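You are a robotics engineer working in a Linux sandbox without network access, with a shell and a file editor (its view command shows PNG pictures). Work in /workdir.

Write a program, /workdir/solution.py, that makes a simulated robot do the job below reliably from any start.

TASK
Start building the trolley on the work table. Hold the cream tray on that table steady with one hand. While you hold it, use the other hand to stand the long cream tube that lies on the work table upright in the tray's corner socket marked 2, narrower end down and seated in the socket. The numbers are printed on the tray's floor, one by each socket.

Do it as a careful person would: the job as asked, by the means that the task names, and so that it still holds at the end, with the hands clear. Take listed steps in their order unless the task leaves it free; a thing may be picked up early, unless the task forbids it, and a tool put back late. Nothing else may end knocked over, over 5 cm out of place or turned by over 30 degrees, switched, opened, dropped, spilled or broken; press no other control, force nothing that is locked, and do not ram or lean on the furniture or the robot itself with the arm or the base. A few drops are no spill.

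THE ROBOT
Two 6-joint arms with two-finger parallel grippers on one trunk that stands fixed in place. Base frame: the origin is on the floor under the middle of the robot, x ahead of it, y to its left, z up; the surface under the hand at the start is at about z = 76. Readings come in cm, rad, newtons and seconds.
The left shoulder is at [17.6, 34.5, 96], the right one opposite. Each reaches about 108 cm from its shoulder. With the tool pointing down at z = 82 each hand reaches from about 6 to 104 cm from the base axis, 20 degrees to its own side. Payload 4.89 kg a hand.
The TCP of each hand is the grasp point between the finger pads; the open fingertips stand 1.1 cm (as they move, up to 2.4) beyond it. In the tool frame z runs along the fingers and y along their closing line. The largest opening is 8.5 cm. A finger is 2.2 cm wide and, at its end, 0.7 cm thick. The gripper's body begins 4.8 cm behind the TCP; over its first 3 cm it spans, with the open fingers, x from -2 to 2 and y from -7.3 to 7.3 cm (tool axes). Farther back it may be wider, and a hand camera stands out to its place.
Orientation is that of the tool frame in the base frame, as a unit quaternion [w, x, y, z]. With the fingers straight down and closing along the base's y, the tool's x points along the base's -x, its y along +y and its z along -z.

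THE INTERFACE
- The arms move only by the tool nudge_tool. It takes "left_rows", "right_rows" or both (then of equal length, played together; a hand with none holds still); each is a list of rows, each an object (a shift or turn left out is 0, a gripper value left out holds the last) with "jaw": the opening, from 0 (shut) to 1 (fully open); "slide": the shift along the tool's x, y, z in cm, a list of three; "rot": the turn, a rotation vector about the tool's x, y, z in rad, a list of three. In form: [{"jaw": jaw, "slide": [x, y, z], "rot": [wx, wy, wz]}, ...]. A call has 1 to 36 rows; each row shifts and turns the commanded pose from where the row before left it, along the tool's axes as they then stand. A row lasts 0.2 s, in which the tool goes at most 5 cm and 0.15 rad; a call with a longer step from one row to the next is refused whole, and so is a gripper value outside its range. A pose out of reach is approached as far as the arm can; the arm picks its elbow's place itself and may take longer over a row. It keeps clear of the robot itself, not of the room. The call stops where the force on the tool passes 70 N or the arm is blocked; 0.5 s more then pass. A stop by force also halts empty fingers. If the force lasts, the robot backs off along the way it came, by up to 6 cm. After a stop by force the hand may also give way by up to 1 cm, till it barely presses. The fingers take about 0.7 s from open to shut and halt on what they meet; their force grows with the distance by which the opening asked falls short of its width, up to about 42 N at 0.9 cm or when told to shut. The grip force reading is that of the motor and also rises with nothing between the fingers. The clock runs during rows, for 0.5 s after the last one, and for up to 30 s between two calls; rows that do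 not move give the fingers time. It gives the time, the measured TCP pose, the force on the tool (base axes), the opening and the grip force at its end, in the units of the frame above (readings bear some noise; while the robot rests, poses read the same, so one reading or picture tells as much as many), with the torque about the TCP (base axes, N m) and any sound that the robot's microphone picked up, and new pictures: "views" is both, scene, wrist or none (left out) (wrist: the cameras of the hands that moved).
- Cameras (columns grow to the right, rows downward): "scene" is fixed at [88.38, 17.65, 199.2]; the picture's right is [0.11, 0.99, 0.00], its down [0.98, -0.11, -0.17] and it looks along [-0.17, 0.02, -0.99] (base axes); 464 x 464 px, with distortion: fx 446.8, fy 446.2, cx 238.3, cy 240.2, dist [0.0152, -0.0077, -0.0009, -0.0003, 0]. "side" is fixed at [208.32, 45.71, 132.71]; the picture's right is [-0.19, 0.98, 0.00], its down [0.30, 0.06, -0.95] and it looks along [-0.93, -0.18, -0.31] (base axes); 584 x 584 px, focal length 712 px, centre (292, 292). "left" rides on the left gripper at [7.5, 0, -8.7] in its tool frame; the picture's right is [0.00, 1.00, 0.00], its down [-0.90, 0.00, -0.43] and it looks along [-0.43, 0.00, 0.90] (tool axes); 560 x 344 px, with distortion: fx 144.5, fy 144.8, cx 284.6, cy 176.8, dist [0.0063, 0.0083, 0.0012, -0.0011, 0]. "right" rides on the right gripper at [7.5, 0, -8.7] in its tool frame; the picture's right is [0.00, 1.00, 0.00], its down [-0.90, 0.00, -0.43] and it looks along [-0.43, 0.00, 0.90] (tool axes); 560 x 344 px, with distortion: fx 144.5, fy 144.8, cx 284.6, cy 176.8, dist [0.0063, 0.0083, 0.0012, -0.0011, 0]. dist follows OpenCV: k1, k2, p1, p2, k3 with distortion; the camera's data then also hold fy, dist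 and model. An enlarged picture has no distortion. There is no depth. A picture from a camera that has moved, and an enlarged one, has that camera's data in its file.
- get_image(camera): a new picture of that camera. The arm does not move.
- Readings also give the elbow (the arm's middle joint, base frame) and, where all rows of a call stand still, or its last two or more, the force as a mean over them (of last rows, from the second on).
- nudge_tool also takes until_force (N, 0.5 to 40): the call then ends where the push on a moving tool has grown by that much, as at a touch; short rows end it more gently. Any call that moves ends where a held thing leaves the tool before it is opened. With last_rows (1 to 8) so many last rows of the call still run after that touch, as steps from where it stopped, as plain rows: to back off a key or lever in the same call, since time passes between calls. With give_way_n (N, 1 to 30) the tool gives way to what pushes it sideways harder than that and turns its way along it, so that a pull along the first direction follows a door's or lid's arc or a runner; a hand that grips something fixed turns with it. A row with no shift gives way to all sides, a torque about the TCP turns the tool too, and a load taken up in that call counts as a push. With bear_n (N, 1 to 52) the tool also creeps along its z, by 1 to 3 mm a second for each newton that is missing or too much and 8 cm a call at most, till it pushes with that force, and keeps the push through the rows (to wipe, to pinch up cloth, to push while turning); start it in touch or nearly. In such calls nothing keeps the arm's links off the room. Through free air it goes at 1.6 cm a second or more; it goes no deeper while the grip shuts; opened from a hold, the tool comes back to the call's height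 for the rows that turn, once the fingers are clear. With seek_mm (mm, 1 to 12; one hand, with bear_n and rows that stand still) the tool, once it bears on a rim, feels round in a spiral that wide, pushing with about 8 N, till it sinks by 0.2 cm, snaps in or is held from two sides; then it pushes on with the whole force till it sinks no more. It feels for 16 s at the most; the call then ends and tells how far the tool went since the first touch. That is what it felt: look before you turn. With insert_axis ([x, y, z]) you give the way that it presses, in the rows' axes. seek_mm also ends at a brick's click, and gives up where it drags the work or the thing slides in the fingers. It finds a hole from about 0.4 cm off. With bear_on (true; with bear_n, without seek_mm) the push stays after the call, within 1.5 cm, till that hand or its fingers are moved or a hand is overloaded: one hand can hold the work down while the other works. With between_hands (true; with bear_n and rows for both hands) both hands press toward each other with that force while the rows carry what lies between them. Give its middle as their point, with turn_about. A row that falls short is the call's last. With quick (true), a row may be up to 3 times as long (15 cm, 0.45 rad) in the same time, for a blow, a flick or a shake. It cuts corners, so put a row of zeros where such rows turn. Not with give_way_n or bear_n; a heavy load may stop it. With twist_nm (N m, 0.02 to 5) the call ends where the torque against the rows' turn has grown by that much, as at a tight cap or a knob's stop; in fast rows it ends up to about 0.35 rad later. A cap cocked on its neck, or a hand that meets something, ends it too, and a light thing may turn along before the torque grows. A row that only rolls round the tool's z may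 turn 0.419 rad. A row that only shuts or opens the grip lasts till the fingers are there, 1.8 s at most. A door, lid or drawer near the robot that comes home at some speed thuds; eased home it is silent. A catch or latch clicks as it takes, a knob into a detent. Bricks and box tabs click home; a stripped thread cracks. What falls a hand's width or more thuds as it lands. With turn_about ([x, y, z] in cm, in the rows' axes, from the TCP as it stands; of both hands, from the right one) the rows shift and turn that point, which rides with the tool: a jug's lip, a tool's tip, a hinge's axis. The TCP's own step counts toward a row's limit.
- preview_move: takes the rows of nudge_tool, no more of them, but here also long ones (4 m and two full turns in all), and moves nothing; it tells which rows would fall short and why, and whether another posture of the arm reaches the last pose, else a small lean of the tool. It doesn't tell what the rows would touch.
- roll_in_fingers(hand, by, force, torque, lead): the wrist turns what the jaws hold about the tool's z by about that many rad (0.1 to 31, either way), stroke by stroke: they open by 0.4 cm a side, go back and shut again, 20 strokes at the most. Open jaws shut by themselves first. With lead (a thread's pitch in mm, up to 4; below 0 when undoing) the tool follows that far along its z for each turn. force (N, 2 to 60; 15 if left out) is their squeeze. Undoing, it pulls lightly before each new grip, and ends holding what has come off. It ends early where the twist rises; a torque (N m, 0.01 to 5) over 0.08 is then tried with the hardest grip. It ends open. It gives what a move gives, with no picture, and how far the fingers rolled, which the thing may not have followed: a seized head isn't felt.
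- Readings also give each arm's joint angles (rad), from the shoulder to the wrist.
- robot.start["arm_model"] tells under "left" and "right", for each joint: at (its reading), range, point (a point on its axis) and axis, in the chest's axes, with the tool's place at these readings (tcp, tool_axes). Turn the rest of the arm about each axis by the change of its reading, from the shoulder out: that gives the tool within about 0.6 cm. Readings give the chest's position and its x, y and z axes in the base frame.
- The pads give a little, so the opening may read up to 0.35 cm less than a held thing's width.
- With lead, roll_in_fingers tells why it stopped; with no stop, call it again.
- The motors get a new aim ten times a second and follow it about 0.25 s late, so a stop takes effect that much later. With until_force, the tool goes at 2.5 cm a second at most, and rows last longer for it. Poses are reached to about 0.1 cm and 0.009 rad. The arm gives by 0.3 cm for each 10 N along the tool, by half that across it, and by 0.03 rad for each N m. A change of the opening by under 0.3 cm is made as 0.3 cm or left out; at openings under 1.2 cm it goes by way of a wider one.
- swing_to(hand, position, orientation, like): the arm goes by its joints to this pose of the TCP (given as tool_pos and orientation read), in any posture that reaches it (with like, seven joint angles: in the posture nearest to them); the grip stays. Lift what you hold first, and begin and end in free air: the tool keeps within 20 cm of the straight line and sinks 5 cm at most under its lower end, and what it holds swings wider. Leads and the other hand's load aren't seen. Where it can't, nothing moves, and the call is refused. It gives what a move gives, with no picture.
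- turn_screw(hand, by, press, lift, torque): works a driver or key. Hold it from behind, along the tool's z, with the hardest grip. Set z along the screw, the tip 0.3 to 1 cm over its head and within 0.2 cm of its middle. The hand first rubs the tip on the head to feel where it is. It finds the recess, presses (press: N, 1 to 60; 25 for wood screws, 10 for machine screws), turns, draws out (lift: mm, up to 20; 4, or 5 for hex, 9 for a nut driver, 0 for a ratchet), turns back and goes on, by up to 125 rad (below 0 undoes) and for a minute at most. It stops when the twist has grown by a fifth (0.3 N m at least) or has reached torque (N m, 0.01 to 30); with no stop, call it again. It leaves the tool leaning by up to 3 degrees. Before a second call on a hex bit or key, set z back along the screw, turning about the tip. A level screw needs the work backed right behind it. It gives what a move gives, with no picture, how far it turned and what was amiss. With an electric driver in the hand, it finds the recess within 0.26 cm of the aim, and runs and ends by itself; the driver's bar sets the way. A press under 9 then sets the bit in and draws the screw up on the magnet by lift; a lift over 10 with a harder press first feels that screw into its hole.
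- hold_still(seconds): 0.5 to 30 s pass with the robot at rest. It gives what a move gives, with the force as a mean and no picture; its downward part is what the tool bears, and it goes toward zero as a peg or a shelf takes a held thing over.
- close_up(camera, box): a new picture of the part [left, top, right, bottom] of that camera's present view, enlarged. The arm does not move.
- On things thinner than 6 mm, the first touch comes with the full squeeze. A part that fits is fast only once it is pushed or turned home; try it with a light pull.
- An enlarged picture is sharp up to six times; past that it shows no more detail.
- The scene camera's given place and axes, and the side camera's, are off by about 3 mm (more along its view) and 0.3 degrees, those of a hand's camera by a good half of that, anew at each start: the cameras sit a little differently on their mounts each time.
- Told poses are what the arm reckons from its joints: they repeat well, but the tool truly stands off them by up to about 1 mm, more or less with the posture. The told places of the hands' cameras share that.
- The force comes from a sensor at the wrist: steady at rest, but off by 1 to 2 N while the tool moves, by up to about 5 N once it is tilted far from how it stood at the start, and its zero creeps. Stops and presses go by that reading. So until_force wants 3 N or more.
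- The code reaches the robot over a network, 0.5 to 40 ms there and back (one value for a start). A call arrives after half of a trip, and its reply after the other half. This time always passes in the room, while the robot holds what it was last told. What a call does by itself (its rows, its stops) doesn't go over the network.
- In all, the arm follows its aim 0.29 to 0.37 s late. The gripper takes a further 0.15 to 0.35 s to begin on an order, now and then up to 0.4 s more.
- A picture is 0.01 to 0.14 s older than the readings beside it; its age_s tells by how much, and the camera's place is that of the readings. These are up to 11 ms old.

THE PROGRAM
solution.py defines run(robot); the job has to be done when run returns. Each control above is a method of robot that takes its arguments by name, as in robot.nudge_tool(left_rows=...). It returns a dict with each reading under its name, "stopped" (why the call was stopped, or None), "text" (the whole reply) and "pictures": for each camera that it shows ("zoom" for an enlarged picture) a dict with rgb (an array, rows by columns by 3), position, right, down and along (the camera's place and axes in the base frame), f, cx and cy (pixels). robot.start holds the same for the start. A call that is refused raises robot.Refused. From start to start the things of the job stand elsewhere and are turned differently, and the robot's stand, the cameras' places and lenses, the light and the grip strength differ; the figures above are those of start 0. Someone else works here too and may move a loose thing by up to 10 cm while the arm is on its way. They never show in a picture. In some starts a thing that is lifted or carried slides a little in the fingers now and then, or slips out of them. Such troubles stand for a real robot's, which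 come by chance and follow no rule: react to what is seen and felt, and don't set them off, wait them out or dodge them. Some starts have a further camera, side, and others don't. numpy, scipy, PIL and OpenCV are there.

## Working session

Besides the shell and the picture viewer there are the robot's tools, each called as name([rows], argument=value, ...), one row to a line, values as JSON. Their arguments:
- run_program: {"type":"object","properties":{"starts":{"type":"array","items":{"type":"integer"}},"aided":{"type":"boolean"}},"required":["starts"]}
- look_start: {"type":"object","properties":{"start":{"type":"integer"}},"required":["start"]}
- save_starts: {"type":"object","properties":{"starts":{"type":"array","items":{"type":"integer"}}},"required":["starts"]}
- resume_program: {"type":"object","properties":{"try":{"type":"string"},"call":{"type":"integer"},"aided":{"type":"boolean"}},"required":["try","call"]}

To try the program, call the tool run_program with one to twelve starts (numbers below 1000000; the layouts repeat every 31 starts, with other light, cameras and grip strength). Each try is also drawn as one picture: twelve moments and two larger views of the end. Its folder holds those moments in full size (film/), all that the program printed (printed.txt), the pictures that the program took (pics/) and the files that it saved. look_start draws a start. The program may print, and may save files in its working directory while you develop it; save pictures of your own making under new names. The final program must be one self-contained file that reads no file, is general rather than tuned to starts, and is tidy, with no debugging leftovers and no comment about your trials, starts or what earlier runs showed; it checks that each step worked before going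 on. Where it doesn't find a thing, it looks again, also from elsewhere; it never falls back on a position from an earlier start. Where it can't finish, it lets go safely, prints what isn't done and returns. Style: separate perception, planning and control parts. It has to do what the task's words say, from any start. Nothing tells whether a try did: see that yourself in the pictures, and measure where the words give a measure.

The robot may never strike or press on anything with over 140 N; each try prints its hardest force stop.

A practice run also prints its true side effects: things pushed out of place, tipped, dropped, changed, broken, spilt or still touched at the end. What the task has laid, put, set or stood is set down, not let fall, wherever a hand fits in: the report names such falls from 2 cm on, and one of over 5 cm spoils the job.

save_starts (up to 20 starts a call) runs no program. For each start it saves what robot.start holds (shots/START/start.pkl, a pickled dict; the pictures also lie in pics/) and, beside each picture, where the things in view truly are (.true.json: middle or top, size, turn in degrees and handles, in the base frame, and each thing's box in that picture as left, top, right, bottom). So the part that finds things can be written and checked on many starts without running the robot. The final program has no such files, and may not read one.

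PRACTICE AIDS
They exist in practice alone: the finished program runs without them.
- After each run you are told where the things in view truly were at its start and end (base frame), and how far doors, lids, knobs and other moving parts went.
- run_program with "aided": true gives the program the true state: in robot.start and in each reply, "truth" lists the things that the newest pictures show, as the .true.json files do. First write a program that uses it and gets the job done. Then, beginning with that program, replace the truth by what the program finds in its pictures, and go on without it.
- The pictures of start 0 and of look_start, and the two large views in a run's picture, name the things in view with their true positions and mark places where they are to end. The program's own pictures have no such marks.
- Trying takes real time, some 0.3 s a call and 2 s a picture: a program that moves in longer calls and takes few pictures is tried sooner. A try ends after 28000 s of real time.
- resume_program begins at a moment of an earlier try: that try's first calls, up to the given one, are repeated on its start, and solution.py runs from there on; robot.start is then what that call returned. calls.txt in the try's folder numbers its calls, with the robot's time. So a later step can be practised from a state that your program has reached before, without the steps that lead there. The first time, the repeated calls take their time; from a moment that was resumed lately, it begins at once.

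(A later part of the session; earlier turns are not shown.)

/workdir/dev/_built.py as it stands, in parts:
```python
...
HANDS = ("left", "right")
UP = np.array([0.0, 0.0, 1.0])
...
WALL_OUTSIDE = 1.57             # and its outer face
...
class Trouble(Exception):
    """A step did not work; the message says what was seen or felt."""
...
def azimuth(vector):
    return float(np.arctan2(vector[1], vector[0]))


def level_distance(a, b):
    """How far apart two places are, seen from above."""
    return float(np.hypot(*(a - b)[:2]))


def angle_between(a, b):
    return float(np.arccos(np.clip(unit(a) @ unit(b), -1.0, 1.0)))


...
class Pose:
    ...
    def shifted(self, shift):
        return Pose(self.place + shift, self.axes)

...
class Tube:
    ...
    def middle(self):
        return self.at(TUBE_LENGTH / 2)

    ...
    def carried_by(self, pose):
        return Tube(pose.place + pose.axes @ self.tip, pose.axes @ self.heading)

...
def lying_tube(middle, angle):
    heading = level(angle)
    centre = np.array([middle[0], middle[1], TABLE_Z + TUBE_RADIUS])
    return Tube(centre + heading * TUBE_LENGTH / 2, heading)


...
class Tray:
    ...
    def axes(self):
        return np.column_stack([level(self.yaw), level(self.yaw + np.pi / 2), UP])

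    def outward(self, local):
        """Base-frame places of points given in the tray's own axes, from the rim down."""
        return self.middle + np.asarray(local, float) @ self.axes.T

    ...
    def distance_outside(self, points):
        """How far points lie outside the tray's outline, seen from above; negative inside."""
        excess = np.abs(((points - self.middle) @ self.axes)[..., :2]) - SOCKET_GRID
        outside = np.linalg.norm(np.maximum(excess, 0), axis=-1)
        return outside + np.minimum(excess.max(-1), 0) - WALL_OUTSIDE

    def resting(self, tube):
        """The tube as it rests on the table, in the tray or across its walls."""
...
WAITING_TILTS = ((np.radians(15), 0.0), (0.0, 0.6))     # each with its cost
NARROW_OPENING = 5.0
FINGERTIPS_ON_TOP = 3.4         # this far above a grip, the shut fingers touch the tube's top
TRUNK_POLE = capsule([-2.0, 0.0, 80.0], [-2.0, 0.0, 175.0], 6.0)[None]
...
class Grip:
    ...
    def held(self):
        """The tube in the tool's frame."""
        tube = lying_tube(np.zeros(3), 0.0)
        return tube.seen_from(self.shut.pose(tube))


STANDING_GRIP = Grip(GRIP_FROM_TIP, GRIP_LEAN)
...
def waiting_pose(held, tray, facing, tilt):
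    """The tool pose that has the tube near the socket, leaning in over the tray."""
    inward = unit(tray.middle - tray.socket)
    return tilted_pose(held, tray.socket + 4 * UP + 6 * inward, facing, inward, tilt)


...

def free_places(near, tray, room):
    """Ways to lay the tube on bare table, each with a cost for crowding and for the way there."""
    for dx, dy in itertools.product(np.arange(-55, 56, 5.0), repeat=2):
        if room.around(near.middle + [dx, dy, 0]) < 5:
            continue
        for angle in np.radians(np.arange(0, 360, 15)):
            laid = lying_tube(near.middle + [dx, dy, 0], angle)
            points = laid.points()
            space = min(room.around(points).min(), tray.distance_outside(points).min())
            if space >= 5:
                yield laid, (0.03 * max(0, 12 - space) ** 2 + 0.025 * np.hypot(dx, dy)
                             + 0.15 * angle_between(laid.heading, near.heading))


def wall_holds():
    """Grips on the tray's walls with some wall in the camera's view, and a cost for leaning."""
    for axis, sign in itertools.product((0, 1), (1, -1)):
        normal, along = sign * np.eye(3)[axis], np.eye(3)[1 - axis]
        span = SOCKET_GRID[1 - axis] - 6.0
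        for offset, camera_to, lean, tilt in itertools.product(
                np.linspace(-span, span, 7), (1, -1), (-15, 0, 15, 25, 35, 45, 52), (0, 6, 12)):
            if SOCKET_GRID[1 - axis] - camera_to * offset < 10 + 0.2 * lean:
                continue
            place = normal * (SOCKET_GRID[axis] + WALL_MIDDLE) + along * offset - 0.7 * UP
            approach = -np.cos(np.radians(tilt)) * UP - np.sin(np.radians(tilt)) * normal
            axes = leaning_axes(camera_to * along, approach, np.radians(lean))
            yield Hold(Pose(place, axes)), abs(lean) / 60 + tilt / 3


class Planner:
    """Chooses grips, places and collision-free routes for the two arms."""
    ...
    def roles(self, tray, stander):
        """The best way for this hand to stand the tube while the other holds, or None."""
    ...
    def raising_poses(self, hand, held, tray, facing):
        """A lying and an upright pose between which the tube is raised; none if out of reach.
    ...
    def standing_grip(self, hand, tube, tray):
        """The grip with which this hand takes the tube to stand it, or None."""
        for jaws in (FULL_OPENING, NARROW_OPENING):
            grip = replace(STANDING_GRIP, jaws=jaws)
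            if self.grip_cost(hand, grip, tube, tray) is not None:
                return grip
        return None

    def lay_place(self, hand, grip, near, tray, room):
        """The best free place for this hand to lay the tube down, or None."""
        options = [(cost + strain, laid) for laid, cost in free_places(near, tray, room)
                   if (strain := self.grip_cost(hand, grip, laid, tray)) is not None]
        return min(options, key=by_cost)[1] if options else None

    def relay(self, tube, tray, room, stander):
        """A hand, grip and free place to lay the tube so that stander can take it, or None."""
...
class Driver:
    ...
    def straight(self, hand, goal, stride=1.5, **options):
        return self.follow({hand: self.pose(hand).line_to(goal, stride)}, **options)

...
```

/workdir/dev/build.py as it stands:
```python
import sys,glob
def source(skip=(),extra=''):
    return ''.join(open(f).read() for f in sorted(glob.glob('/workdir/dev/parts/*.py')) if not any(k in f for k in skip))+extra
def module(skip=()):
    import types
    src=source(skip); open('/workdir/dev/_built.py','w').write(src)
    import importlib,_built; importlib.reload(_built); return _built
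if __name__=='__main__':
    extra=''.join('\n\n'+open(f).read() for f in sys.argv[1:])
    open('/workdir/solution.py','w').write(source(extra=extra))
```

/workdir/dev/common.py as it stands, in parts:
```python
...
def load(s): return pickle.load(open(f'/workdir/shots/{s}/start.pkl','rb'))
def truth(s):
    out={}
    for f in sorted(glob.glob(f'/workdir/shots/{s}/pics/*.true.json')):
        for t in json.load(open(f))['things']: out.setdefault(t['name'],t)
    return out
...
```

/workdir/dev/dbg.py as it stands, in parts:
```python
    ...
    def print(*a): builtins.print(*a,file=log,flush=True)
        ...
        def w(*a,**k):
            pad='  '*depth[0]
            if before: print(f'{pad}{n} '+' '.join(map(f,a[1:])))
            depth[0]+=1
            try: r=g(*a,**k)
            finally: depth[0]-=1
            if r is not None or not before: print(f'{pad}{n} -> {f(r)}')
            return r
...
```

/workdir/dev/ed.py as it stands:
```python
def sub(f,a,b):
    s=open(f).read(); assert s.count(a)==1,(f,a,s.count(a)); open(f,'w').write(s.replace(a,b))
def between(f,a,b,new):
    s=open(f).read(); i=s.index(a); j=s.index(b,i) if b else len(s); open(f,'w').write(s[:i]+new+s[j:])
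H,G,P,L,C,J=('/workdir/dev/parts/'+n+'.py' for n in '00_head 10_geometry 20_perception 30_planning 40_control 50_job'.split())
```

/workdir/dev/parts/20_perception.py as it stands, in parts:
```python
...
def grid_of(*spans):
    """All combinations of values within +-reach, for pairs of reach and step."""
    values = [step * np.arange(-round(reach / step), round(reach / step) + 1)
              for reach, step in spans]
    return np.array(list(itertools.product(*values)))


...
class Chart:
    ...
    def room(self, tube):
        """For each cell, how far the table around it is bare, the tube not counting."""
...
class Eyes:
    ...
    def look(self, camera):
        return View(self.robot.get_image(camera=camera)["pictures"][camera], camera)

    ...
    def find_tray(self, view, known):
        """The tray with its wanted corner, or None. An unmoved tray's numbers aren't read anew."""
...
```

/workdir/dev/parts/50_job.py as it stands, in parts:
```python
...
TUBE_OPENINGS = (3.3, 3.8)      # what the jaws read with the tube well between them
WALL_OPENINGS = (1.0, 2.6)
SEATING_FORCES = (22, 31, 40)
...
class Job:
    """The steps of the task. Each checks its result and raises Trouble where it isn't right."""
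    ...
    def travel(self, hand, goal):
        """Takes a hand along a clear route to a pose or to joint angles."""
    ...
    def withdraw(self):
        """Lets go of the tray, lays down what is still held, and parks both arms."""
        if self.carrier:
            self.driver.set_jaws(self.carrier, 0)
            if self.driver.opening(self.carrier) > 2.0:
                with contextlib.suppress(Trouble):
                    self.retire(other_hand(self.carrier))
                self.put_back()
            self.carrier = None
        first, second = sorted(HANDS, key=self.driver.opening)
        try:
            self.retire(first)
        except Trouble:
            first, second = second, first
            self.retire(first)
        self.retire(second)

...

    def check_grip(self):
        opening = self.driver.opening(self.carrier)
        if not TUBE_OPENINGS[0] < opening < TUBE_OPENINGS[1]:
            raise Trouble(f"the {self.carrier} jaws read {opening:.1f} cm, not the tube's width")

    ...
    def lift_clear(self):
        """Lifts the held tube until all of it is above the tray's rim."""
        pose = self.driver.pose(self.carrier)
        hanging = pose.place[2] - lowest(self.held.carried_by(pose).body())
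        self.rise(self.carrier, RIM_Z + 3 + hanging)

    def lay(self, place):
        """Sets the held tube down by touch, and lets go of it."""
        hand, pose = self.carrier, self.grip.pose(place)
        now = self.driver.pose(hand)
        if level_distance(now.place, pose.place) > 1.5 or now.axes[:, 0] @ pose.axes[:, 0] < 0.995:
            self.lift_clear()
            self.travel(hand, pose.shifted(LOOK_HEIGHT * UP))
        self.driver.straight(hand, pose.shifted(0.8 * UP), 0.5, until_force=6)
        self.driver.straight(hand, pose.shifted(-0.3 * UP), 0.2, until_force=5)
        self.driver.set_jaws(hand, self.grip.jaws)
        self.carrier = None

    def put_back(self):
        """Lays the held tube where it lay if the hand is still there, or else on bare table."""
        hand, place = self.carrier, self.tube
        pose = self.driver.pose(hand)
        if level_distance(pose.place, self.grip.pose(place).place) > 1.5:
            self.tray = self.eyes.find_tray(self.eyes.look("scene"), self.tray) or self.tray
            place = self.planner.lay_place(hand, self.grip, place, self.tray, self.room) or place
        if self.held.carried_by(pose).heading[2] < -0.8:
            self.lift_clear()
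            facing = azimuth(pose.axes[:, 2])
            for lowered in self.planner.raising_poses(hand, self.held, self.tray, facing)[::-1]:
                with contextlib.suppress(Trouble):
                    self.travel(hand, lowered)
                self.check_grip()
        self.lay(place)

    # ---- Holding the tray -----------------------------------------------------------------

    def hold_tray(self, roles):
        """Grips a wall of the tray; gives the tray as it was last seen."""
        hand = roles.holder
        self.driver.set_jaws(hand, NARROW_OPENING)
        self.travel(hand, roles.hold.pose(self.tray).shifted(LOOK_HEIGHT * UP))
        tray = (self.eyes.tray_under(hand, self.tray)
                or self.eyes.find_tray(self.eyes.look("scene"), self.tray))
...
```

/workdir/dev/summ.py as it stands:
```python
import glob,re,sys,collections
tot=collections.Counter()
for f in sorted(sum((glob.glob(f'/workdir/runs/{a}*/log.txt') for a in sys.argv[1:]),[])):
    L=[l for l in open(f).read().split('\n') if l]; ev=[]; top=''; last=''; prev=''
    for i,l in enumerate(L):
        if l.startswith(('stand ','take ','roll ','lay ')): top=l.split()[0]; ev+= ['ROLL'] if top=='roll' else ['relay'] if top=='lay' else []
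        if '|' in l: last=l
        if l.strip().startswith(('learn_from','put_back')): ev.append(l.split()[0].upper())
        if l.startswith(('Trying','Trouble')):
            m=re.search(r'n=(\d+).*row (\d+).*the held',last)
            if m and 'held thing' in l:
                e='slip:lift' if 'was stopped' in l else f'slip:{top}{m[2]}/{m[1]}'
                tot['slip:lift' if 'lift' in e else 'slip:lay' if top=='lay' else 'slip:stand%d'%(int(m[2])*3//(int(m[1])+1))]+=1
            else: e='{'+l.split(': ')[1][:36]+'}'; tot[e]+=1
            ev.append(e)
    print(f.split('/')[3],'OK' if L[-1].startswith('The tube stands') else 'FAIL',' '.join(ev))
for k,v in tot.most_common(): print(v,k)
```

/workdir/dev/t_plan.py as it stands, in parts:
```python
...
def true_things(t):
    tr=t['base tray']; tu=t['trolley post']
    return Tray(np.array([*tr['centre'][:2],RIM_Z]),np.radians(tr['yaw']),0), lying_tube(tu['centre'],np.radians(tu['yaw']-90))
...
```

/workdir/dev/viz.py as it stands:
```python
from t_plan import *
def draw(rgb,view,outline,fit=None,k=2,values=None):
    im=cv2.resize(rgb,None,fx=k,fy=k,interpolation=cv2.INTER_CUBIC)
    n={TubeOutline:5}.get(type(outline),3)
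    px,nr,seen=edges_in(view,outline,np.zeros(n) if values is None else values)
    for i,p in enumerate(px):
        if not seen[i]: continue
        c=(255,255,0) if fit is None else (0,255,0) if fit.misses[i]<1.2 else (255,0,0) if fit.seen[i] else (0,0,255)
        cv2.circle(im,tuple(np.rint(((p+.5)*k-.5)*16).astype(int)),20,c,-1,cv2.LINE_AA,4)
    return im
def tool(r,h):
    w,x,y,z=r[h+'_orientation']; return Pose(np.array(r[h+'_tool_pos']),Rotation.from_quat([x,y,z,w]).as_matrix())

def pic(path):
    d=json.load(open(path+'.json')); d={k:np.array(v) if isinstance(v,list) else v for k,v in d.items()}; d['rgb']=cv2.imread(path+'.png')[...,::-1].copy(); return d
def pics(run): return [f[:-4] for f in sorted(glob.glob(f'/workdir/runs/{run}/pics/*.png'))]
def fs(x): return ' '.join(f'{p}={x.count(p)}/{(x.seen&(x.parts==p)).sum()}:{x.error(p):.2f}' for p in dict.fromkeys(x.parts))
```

```bash
cd /workdir/dev; grep -v "refine\|# pic\|find_tray\|^withdraw\|  withdraw\|survey" ../runs/033_start217/log.txt | grep -v "n=3 \|g=0\.[0-9] $" | cut -c1-165 | head -90
```

```text
  find_tube -> (Tube([55.97 -4.79 77.76],[-0.831  0.557  0.   ]), Room)
take right Grip(17.0,30,-1,8.5)
  tube_under -> Tube([56.04 -5.6  77.76],[-0.83   0.558  0.   ])
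  tube_under -> Tube([56.07 -5.56 77.76],[-0.829  0.559  0.   ])
  tube_under -> Tube([56.08 -5.54 77.76],[-0.829  0.559  0.   ])
  | t=31.1 right n=7 [70.17, -15.12, 87.72] F=[0.8, 1.2, 0.9] w=3.46 g=24.8 
lay Tube([50.37  4.24 77.76],[-0.866  0.5    0.   ])
  | t=33.0 right n=6 [65.11, -4.18, 87.79] F=[1.0, 1.7, 1.3] w=3.46 g=24.5 
  | t=36.3 right n=17 [65.1, -4.31, 82.09] F=[-0.4, 1.9, 3.6] w=0.0 g=14.7 stopped in row 14 (right hand): the held
  | t=37.5 right n=19 [65.1, -4.26, 82.09] F=[-0.3, 2.2, 3.1] w=0.0 g=14.8 stopped in row 4 (right hand): the force
  find_tube -> (Tube([50.23  4.92 77.76],[-0.866  0.501  0.   ]), Room)
stand Roles(left,-45,4.91) Grip(12.0,30,1,8.5)
  take left Grip(12.0,30,1,8.5)
    tube_under -> Tube([50.7   4.15 77.76],[-0.865  0.501  0.   ])
    tube_under -> Tube([50.73  4.17 77.76],[-0.865  0.502  0.   ])
    tube_under -> Tube([50.74  4.17 77.76],[-0.865  0.502  0.   ])
    | t=68.7 left n=7 [61.11, -1.82, 87.83] F=[0.5, -2.3, -1.5] w=3.46 g=24.7 
  measure_held 
    tube_in -> Tube([9.89 0.15 6.99],[0.866 0.002 0.5  ])
  | t=73.2 left n=17 [87.51, 33.99, 88.6] F=[0.3, -1.8, -0.5] w=3.46 g=25.1 
  | t=75.4 left n=16 [85.52, 35.98, 93.64] F=[0.1, -0.3, -0.6] w=0.0 g=19.0 stopped in row 8 (left hand): the held t
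Trouble: the left hand didn't arrive: stopped in row 8 (left hand): the held thing left the tool; the commanded pose is now the measured one.
  find_tube -> (Tube([78.97 43.17 78.86],[-0.71   0.704  0.   ]), Room)
take left Grip(17.0,30,-1,8.5)
  tube_under -> Tube([79.22 42.43 78.86],[-0.709  0.706  0.   ])
  tube_under -> Tube([79.16 42.52 78.86],[-0.709  0.705  0.   ])
  tube_under -> Tube([79.14 42.5  78.86],[-0.709  0.705  0.   ])
  | t=105.1 left n=6 [91.18, 30.49, 88.88] F=[0.7, 0.6, -0.6] w=3.46 g=24.7 
lay Tube([52.53 20.92 77.76],[-0.5    0.866  0.   ])
  | t=108.9 left n=15 [61.06, 6.11, 87.66] F=[0.2, 0.9, -0.6] w=3.46 g=24.7 
  | t=113.0 left n=17 [61.07, 6.14, 79.65] F=[1.2, 0.1, 0.9] w=3.46 g=24.7 
  | t=114.9 left n=6 [60.99, 6.18, 78.73] F=[0.5, 0.8, 1.9] w=3.46 g=25.0 stopped in row 6 (left hand): the force 
  find_tube -> (Tube([52.33 21.54 77.76],[-0.501  0.865  0.   ]), Room)
stand Roles(left,-45,4.91) Grip(12.0,30,1,8.5)
  take left Grip(12.0,30,1,8.5)
    tube_under -> Tube([52.78 20.79 77.76],[-0.498  0.867  0.   ])
    tube_under -> Tube([52.81 20.79 77.76],[-0.499  0.867  0.   ])
    tube_under -> Tube([52.82 20.79 77.76],[-0.498  0.867  0.   ])
    | t=143.8 left n=7 [58.73, 10.38, 87.78] F=[-1.0, -2.1, -1.7] w=3.46 g=25.1 
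  measure_held 
    tube_in -> Tube([9.89 0.19 6.99],[0.864 0.004 0.503])
  | t=146.1 left n=15 [70.53, 19.89, 88.18] F=[0.0, -2.4, -0.5] w=0.0 g=14.5 stopped in row 7 (left hand): the held t
Trouble: the left hand didn't arrive: stopped in row 7 (left hand): the held thing left the tool; the commanded pose is now the measured one.
  find_tube -> (Tube([60.38 27.79 77.76],[-0.55   0.835  0.   ]), Room)
stand Roles(left,-45,4.91) Grip(12.0,30,1,8.5)
  take left Grip(12.0,30,1,8.5)
    tube_under -> Tube([60.84 27.04 77.76],[-0.548  0.836  0.   ])
    tube_under -> Tube([60.83 27.01 77.76],[-0.549  0.836  0.   ])
    | t=170.0 left n=8 [67.47, 16.94, 79.36] F=[-0.7, -2.0, 0.8] w=8.51 g=0.1 stopped in row 8 (left hand): the force 
Trouble: the left hand was stopped: stopped in row 8 (left hand): the force on the tool changed by as much as was asked; the commanded pose now lies on the row's lin
  find_tube -> (Tube([60.38 27.79 77.76],[-0.55   0.835  0.   ]), Room)
stand Roles(left,-45,4.94) Grip(12.0,30,1,5.0)
  take left Grip(12.0,30,1,5.0)
    tube_under -> Tube([60.83 27.06 77.76],[-0.549  0.836  0.   ])
    tube_under -> Tube([60.85 27.03 77.76],[-0.548  0.836  0.   ])
    tube_under -> Tube([60.86 27.04 77.76],[-0.549  0.836  0.   ])
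    | t=197.3 left n=7 [67.49, 17.13, 87.72] F=[-0.6, -2.0, -1.0] w=3.49 g=24.0 
  measure_held 
    tube_in -> Tube([9.8  0.31 7.18],[0.868 0.016 0.497])
  | t=200.6 left n=11 [87.67, 33.91, 88.91] F=[-0.1, -2.5, -0.5] w=3.49 g=24.4 
  | t=201.8 left n=16 [86.92, 34.64, 90.93] F=[0.3, -1.2, 0.1] w=0.45 g=1.4 stopped in row 4 (left hand): the held t
Trouble: the left hand didn't arrive: stopped in row 4 (left hand): the held thing left the tool; the commanded pose is now the measured one.
  find_tube -> (Tube([79.16 42.76 78.86],[-0.716  0.698  0.   ]), Room)
take left Grip(17.0,30,-1,8.5)
  tube_under -> Tube([79.36 42.08 78.86],[-0.715  0.699  0.   ])
  tube_under -> Tube([79.34 42.11 78.86],[-0.715  0.699  0.   ])
  tube_under -> Tube([79.34 42.12 78.86],[-0.715  0.699  0.   ])
  | t=231.7 left n=7 [91.52, 30.24, 88.88] F=[0.4, 0.8, -0.6] w=3.46 g=24.8 
lay Tube([52.83 20.61 77.76],[-0.5    0.866  0.   ])
  | t=234.3 left n=15 [71.85, 14.33, 88.16] F=[1.5, 0.7, 0.1] w=0.0 g=9.4 stopped in row 10 (left hand): the held 
Trouble: the left hand didn't arrive: stopped in row 10 (left hand): the held thing left the tool; the commanded pose is now the measured one.
  find_tube -> None
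  find_tube -> None
  find_tube -> None
  find_tube -> None
  find_tube -> None
  find_tube -> None
  find_tube -> None
  find_tube -> None
Trouble: the tube wasn't found.
  find_tube -> None
  find_tube -> None
  find_tube -> None
  find_tube -> None
  find_tube -> None
  find_tube -> None
  find_tube -> None
  find_tube -> None
Trouble: the tube wasn't found.
  find_tube -> None
```

View /workdir/runs/033_start217/film.png

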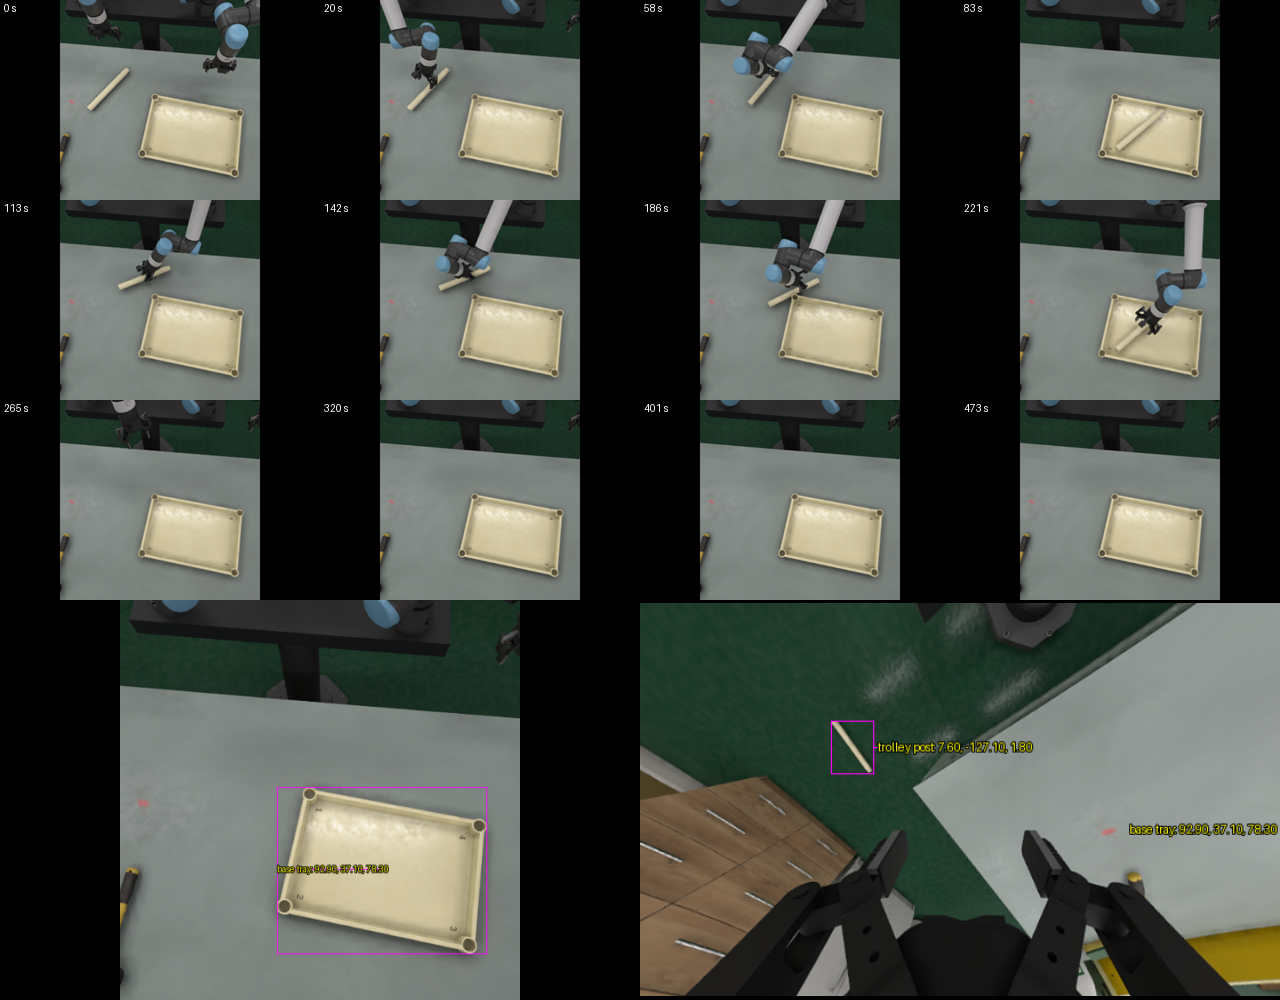

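```bash
cd /workdir/dev; cp -r parts parts_033; python - <<'E'
from ed import *
between(L,'def free_places(near, tray, room):','def wall_holds():','''def table_places(near, tray, room):
    """Ways to lay the tube on bare table, each with a cost for crowding."""
    for dx, dy in itertools.product(np.arange(-55, 56, 5.0), repeat=2):
        if room.around(near.middle + [dx, dy, 0]) < 5:
            continue
        for angle in np.radians(np.arange(0, 360, 15)):
            laid = lying_tube(near.middle + [dx, dy, 0], angle)
            points = laid.points()
            space = min(room.around(points).min(), tray.distance_outside(points).min())
            if space >= 5:
                yield laid, 0.03 * max(0, 12 - space) ** 2


def tray_places(tray):
    """Ways to lay the tube on the tray's floor, each with a cost for crowding."""
    for x, y, angle in grid_of((9, 3), (4, 2), (np.pi, np.pi / 18)):
        laid = lying_tube(tray.outward([x, y, 0]), angle)
        space = -tray.distance_outside(laid.points()).max() - WALL_OUTSIDE
        if space >= 4:
            yield tray.resting(laid), 0.1 * max(0, 7 - space) ** 2


def free_places(near, tray, room):
    """Ways to lay the tube down, with their costs. A tube in the tray rather stays there."""
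    places = list(table_places(near, tray, room))
    if tray.distance_outside(near.middle) < 0:
        places = [(laid, cost + LEAVING_COST) for laid, cost in places] + list(tray_places(tray))
    return [(laid, cost + 0.025 * level_distance(laid.middle, near.middle)
             + 0.15 * angle_between(laid.heading, near.heading)) for laid, cost in places]


''')
sub(L,'NARROW_OPENING = 5.0\n','LEAVING_COST = 3.0              # for carrying the tube out over the tray\'s wall\nNARROW_OPENING = 5.0\n')
sub(J,'''    def check_grip(self):
        opening = self.driver.opening(self.carrier)
        if not TUBE_OPENINGS[0] < opening < TUBE_OPENINGS[1]:
''','''    def check_grip(self, openings=TUBE_OPENINGS):
        opening = self.driver.opening(self.carrier)
        if not openings[0] < opening < openings[1]:
''')
sub(J,'''WALL_OPENINGS =''','''LOOSE_OPENINGS = (2.0, 8.0)     # and with the tube between them in any way
WALL_OPENINGS =''')
sub(J,'self.driver.opening(self.carrier) > 2.0','self.driver.opening(self.carrier) > LOOSE_OPENINGS[0]')
sub(J,'''        self.driver.straight(hand, pose.shifted(0.8 * UP), 0.5, until_force=6)
''','''        self.driver.straight(hand, pose.shifted(0.8 * UP), 0.5, until_force=6)
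        self.check_grip(LOOSE_OPENINGS)
''')
between(J,'    def put_back(self):','    # ---- Holding the tray','''    def put_back(self):
        """Lays the held tube where it lay if the hand is still there, or else at a free place."""
        hand, pose = self.carrier, self.driver.pose(self.carrier)
        if level_distance(pose.place, self.grip.pose(self.tube).place) < 1.5:
            return self.lay(self.tube)
        self.tray = self.eyes.find_tray(self.eyes.look("scene"), self.tray) or self.tray
        if self.held.carried_by(pose).heading[2] < -0.8:
            self.lift_clear()
            facing = azimuth(pose.axes[:, 2])
            for lowered in self.planner.raising_poses(hand, self.held, self.tray, facing)[::-1]:
                with contextlib.suppress(Trouble):
                    self.travel(hand, lowered)
                self.check_grip(LOOSE_OPENINGS)
        near = self.held.carried_by(self.driver.pose(hand))
        self.lay(self.planner.lay_place(hand, self.grip, near, self.tray, self.room) or self.tube)

''')
E
cat > t_intray.py <<'E'
from viz import *
rng=np.random.default_rng(2)
class Free:
    def around(self,p): return np.minimum(p[...,0]-self.edge,30)
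import collections; C=collections.Counter()
for s in range(31):
    d=load(s); Pl=Planner(d); tray,tube=true_things(truth(s))
    R=Free(); R.edge=tube.middle[0]-22
    rs=[r for h in HANDS if (r:=Pl.roles(tray,h))]; r=min(rs,key=lambda r:r.cost); line=f'{s} {r.stander}'
    way=Pl.raising_poses(r.stander,STANDING_GRIP.held,tray,r.facing) or [waiting_pose(STANDING_GRIP.held,tray,r.facing,r.waiting_tilt)]
    near=STANDING_GRIP.held.carried_by(way[0])
    p=Pl.lay_place(r.stander,STANDING_GRIP,near,tray,R)
    line+=' back:'+('none' if p is None else 'in' if tray.distance_outside(p.middle)<0 else 'out')
    pl=[t for t,c in tray_places(tray)]
    for k in range(4):
        t=pl[rng.integers(len(pl))]; t0=time.time()
        if any(Pl.standing_grip(x.stander,t,tray) for x in rs if x.cost<r.cost+3): e='direct'
        else:
            x=Pl.relay(t,tray,R,r.stander); e='none' if x is None else 'in' if tray.distance_outside(x[2].middle)<0 else 'out'
        C[r.stander,e]+=1; line+=f' {e}({time.time()-t0:.0f}s)'
    print(line)
print(C)
E
timeout 570 python - < t_intray.py
```

```text
0 left back:in in(2s) direct(0s) direct(0s) direct(0s)
1 left back:in direct(0s) direct(0s) direct(0s) direct(0s)
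2 left back:in direct(0s) direct(0s) direct(0s) direct(0s)
3 left back:in direct(0s) direct(0s) direct(0s) direct(0s)
4 left back:in direct(0s) direct(0s) direct(0s) direct(0s)
5 right back:in direct(0s) direct(0s) direct(0s) direct(0s)
6 left back:in direct(0s) direct(0s) direct(0s) direct(0s)
7 right back:out out(2s) out(2s) out(2s) out(2s)
8 left back:in direct(0s) direct(0s) direct(0s) direct(0s)
9 right back:out out(2s) out(4s) out(2s) out(2s)
10 left back:in in(3s) direct(0s) direct(0s) direct(0s)
11 right back:out out(2s) out(2s) out(2s) out(2s)
12 right back:out out(3s) out(2s) out(3s) out(3s)
13 left back:in direct(0s) direct(0s) direct(0s) direct(0s)
14 left back:in direct(0s) direct(0s) direct(0s) direct(0s)
15 left back:in direct(0s) direct(0s) direct(0s) in(4s)
16 right back:in direct(0s) direct(0s) direct(0s) direct(0s)
17 left back:in direct(0s) direct(0s) direct(0s) direct(0s)
18 left back:in direct(0s) direct(0s) direct(0s) direct(0s)
19 left back:in in(2s) direct(0s) in(2s) direct(0s)
20 right back:out out(2s) out(3s) out(2s) out(1s)
21 left back:in direct(0s) direct(0s) direct(0s) in(3s)
22 left back:in direct(0s) direct(0s) direct(0s) direct(0s)
23 right back:in direct(0s) direct(0s) direct(0s) direct(0s)
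24 left back:in direct(0s) direct(0s) direct(0s) direct(0s)
25 left back:in direct(0s) in(4s) direct(0s) direct(0s)
26 right back:out out(2s) out(2s) out(2s) out(3s)
27 left back:in direct(0s) direct(0s) direct(0s) direct(0s)
28 right back:out out(3s) out(2s) out(2s) out(2s)
29 left back:in direct(0s) in(4s) in(4s) direct(0s)
30 left back:in direct(0s) direct(0s) direct(0s) in(2s)
Counter({('left', 'direct'): 74, ('right', 'out'): 28, ('right', 'direct'): 12, ('left', 'in'): 10})
```

```bash
cd /workdir/dev; cat > exp9.py <<'E'
def _stage():
    st={'n':0}
    g=Job.hold_tray
    def hold_tray(self,roles):
        if st['n']==0:
            st['n']=1; print('STAGE put back'); raise Trouble('staged')
        return g(self,roles)
    Job.hold_tray=hold_tray
    s=Planner.standing_grip; w=Job.work
    def standing_grip(self,hand,tube,tray):
        return None if st['n']==1 else s(self,hand,tube,tray)
    def work(self):
        try: w(self)
        finally:
            if st['n']==1 and not self.carrier: st['n']=2
    Planner.standing_grip=standing_grip; Job.work=work
_stage()
E
python build.py dbg.py exp9.py
```

```text
(no output)
```

run_program(starts=[0,10,19,25,30,5,23,9], aided=true)

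```text
start 0: the program ran to its end; ended at 243 s after 108 calls; force stops 0; side effects: none; picture: runs/034_start0/film.png
truly, at the start (base frame, cm): base tray middle [93.0, 37.2, 78.3], turned -6.0 degrees; trolley post middle [70.2, -15.1, 77.7], turned -124.0 degrees; base tray socket number 2 top [106.8, 10.6, 78.5], turned -6.0 degrees
truly, at the end (base frame, cm): base tray middle [92.9, 37.0, 78.3], turned -6.0 degrees; trolley post middle [106.8, 10.5, 95.5], turned -55.0 degrees; base tray socket number 2 top [106.8, 10.5, 78.5], turned -6.0 degrees
STAGE put back

start 10: the program ran to its end; ended at 214 s after 101 calls; force stops 0; side effects: none; picture: runs/034_start10/film.png
truly, at the start (base frame, cm): base tray middle [66.7, 20.5, 78.3], turned 74.0 degrees; trolley post middle [50.2, -30.1, 77.7], turned -124.0 degrees; base tray socket number 2 top [95.3, 29.3, 78.5], turned 74.0 degrees
truly, at the end (base frame, cm): base tray middle [66.7, 20.5, 78.3], turned 74.0 degrees; trolley post middle [95.3, 29.3, 95.5], turned -20.0 degrees; base tray socket number 2 top [95.3, 29.3, 78.5], turned 74.0 degrees
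STAGE put back

start 19: the program ran to its end; ended at 216 s after 98 calls; force stops 0; side effects: none; picture: runs/034_start19/film.png
truly, at the start (base frame, cm): base tray middle [94.5, 38.7, 78.3], turned 153.0 degrees; trolley post middle [80.2, -15.1, 77.7], turned -124.0 degrees; base tray socket number 2 top [91.0, 68.4, 78.5], turned 153.0 degrees
truly, at the end (base frame, cm): base tray middle [94.4, 38.8, 78.3], turned 153.0 degrees; trolley post middle [91.0, 68.5, 95.5], turned 128.0 degrees; base tray socket number 2 top [91.0, 68.5, 78.5], turned 153.0 degrees
STAGE put back

start 25: the program ran to its end; ended at 293 s after 146 calls; force stops 0; side effects: none; picture: runs/034_start25/film.png
truly, at the start (base frame, cm): base tray middle [69.3, 21.5, 78.3], turned 111.0 degrees; trolley post middle [50.2, -30.1, 77.7], turned -124.0 degrees; base tray socket number 2 top [86.7, 45.9, 78.5], turned 111.0 degrees
truly, at the end (base frame, cm): base tray middle [69.0, 21.3, 78.3], turned 111.0 degrees; trolley post middle [86.5, 45.6, 95.5], turned -164.0 degrees; base tray socket number 2 top [86.5, 45.6, 78.5], turned 111.0 degrees
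STAGE put back

start 30: the program ran to its end; ended at 385 s after 195 calls; force stops 0; side effects: none; picture: runs/034_start30/film.png
truly, at the start (base frame, cm): base tray middle [84.8, 27.1, 78.3], turned 135.0 degrees; trolley post middle [75.2, -20.1, 77.7], turned -124.0 degrees; base tray socket number 2 top [90.7, 56.5, 78.5], turned 135.0 degrees
truly, at the end (base frame, cm): base tray middle [84.8, 27.1, 78.3], turned 135.0 degrees; trolley post middle [80.2, 31.0, 78.8], turned -50.0 degrees; base tray socket number 2 top [90.7, 56.5, 78.5], turned 135.0 degrees
STAGE put back
Not done: the tube isn't seen standing in the socket.

start 5: the program ran to its end; ended at 206 s after 95 calls; force stops 0; side effects: none; picture: runs/034_start5/film.png
truly, at the start (base frame, cm): base tray middle [75.4, 25.1, 78.3], turned -2.0 degrees; trolley post middle [60.2, -20.1, 77.7], turned -124.0 degrees; base tray socket number 2 top [91.2, -0.4, 78.5], turned -2.0 degrees
truly, at the end (base frame, cm): base tray middle [75.4, 25.1, 78.3], turned -2.0 degrees; trolley post middle [91.1, -0.4, 95.5], turned 108.0 degrees; base tray socket number 2 top [91.1, -0.4, 78.5], turned -2.0 degrees
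STAGE put back

start 23: the program ran to its end; ended at 198 s after 95 calls; force stops 0; side effects: none; picture: runs/034_start23/film.png
truly, at the start (base frame, cm): base tray middle [84.4, 26.1, 78.3], turned 3.0 degrees; trolley post middle [75.2, -20.1, 77.7], turned -124.0 degrees; base tray socket number 2 top [102.0, 1.9, 78.5], turned 3.0 degrees
truly, at the end (base frame, cm): base tray middle [84.2, 26.1, 78.3], turned 3.0 degrees; trolley post middle [101.8, 1.8, 95.5], turned 9.0 degrees; base tray socket number 2 top [101.8, 1.8, 78.5], turned 3.0 degrees
STAGE put back

start 9: the program ran to its end; ended at 216 s after 99 calls; force stops 0; side effects: none; picture: runs/034_start9/film.png
truly, at the start (base frame, cm): base tray middle [102.5, 20.8, 78.3], turned -113.0 degrees; trolley post middle [75.2, -20.1, 77.7], turned -124.0 degrees; base tray socket number 2 top [73.0, 15.5, 78.5], turned -113.0 degrees
truly, at the end (base frame, cm): base tray middle [102.4, 20.8, 78.3], turned -113.0 degrees; trolley post middle [73.0, 15.5, 95.5], turned 7.0 degrees; base tray socket number 2 top [73.0, 15.5, 78.5], turned -113.0 degrees
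STAGE put back
```

```bash
cd /workdir/dev; python summ.py 034; for f in ../runs/034_*/log.txt; do echo $f; grep -h "^ *lay \|find_tube ->" $f | cut -c1-90; done
```

```text
034_start0 OK relay {staged.} PUT_BACK relay LEARN_FROM_RIM
034_start10 OK relay {staged.} PUT_BACK relay
034_start19 OK relay {staged.} PUT_BACK {the tube is no longer where it was s}
034_start23 OK {staged.} PUT_BACK relay LEARN_FROM_RIM
034_start25 OK relay {the tube is no longer where it was s} {staged.} PUT_BACK relay
034_start30 FAIL {the tube is no longer where it was s} relay {staged.} PUT_BACK {the tube wasn't found.} {the tube wasn't found.} {the tube wasn't found.}
034_start5 OK {the tube is no longer where it was s} {staged.} PUT_BACK relay
034_start9 OK {the tube is no longer where it was s} {staged.} PUT_BACK relay LEARN_FROM_RIM
8 {staged.}
5 {the tube is no longer where it was s}
3 {the tube wasn't found.}
../runs/034_start0/log.txt
  find_tube -> (Tube([56.1  -5.81 77.76],[-0.83   0.558  0.   ]), Room)
lay Tube([50.48  8.2  77.76],[-0.866  0.5    0.   ])
  find_tube -> (Tube([50.4   7.91 77.76],[-0.869  0.495  0.   ]), Room)
    lay Tube([92.6  51.53 78.86],[0.342 0.94  0.   ])
  find_tube -> (Tube([92.58 51.48 78.86],[0.34 0.94 0.  ]), Room)
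lay Tube([92.59 51.53 78.86],[0.342 0.94  0.   ])
  find_tube -> (Tube([92.53 51.67 78.86],[0.336 0.942 0.   ]), Room)
../runs/034_start10/log.txt
  find_tube -> (Tube([ 35.83 -20.31  77.76],[-0.829  0.559  0.   ]), Room)
lay Tube([ 33.5  -10.42  77.76],[-0.966  0.259  0.   ])
  find_tube -> (Tube([ 33.17 -10.11  77.76],[-0.965  0.261  0.   ]), Room)
    lay Tube([51.56 29.33 78.86],[-0.985  0.174  0.   ])
  find_tube -> (Tube([51.48 29.54 78.86],[-0.986  0.167  0.   ]), Room)
lay Tube([51.47 29.5  78.86],[-0.985  0.174  0.   ])
  find_tube -> (Tube([51.13 29.42 78.86],[-0.987  0.162  0.   ]), Room)
../runs/034_start19/log.txt
  find_tube -> (Tube([65.86 -5.89 77.76],[-0.831  0.557  0.   ]), Room)
lay Tube([60.58 11.07 77.76],[-0.259  0.966  0.   ])
  find_tube -> (Tube([60.25 10.68 77.76],[-0.262  0.965  0.   ]), Room)
    lay Tube([100.7   55.85  78.86],[0.643 0.766 0.   ])
  find_tube -> (Tube([100.47  55.82  78.86],[0.642 0.767 0.   ]), Room)
  find_tube -> (Tube([90.95 54.78 78.86],[-0.14  0.99  0.  ]), Room)
../runs/034_start23/log.txt
  find_tube -> (Tube([ 61.09 -11.31  77.76],[-0.828  0.561  0.   ]), Room)
    lay Tube([75.73 38.38 78.86],[0. 1. 0.])
  find_tube -> (Tube([75.7  37.65 78.86],[-0.004  1.     0.   ]), Room)
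lay Tube([75.71 38.04 78.86],[0. 1. 0.])
  find_tube -> (Tube([75.89 37.24 78.86],[-0.003  1.     0.   ]), Room)
../runs/034_start25/log.txt
  find_tube -> (Tube([ 36.03 -19.98  77.76],[-0.826  0.563  0.   ]), Room)
lay Tube([ 33.65 -15.15  77.76],[-0.966  0.259  0.   ])
  find_tube -> (Tube([ 33.36 -15.12  77.76],[-0.966  0.259  0.   ]), Room)
  find_tube -> (Tube([ 41.12 -19.19  77.76],[-0.999  0.043  0.   ]), Room)
    lay Tube([53.17 25.31 78.86],[-1.  0.  0.])
  find_tube -> None
  find_tube -> None
  find_tube -> None
  find_tube -> (Tube([53.36 25.43 78.86],[-1.    -0.003  0.   ]), Room)
lay Tube([53.17 25.32 78.86],[-1. -0.  0.])
  find_tube -> None
  find_tube -> None
  find_tube -> None
  find_tube -> (Tube([53.25 24.73 78.86],[-1.    -0.003  0.   ]), Room)
../runs/034_start30/log.txt
  find_tube -> (Tube([ 60.77 -10.83  77.76],[-0.828  0.561  0.   ]), Room)
  find_tube -> (Tube([ 76.67 -11.36  77.76],[0.286 0.958 0.   ]), Room)
lay Tube([56.81 -0.65 77.76],[0. 1. 0.])
  find_tube -> (Tube([55.78 -0.61 77.76],[-0.004  1.     0.   ]), Room)
    lay Tube([67.16 20.05 78.86],[-0.766 -0.643  0.   ])
  find_tube -> None
  find_tube -> None
  find_tube -> None
  find_tube -> None
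  find_tube -> None
  find_tube -> None
  find_tube -> None
  find_tube -> None
  find_tube -> None
  find_tube -> None
  find_tube -> None
  find_tube -> None
  find_tube -> None
  find_tube -> None
  find_tube -> None
  find_tube -> None
  find_tube -> None
  find_tube -> None
  find_tube -> None
  find_tube -> None
  find_tube -> None
  find_tube -> None
  find_tube -> None
  find_tube -> None
../runs/034_start5/log.txt
  find_tube -> (Tube([ 46.6  -10.95  77.76],[-0.828  0.561  0.   ]), Room)
  find_tube -> (Tube([ 55.03 -13.52  77.76],[-0.63   0.777  0.   ]), Room)
    lay Tube([66.89 40.28 78.86],[0. 1. 0.])
  find_tube -> (Tube([67.2  40.14 78.86],[0.001 1.    0.   ]), Room)
lay Tube([66.88 40.1  78.86],[0. 1. 0.])
  find_tube -> (Tube([68.98 39.88 78.86],[0.002 1.    0.   ]), Room)
../runs/034_start9/log.txt
  find_tube -> (Tube([ 60.76 -10.14  77.76],[-0.829  0.559  0.   ]), Room)
  find_tube -> (Tube([ 54.88 -34.37  77.76],[-0.845 -0.535  0.   ]), Room)
    lay Tube([93.04 -8.73 77.76],[ 0.966 -0.259  0.   ])
  find_tube -> (Tube([92.83 -8.31 77.76],[ 0.966 -0.258  0.   ]), Room)
lay Tube([92.83 -8.32 77.76],[ 0.966 -0.259  0.   ])
  find_tube -> (Tube([92.6  -7.97 77.76],[ 0.966 -0.258  0.   ]), Room)
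```

```bash
cd /workdir/dev; ls; ls runs | tail -20; wc -l parts/*.py; cat runs/034_start30/log.txt 2>/dev/null | tail -80
```

```text
_built.py
build.py
col.py
common.py
dbg.py
dbg2.py
ed.py
exp1.py
exp2.py
exp3.py
exp4.py
exp5.py
exp6.py
exp7.py
exp8.py
exp9.py
feas.py
kin0.py
meas.py
o_3107.png
parts
parts_025
parts_033
pr.py
summ.py
t_dig.py
t_inhand.py
t_intray.py
t_mc.py
t_off.py
t_plan.py
t_plan2.py
t_plan3.py
t_plan4.py
t_ring.py
t_rough.py
t_rough_lib.py
t_seat.py
t_wall.py
t_wrist.py
viz.py
   42 parts/00_head.py
  202 parts/10_geometry.py
  667 parts/20_perception.py
  536 parts/30_planning.py
   58 parts/40_control.py
  402 parts/50_job.py
 1907 totalls: cannot access 'runs': No such file or directory
```

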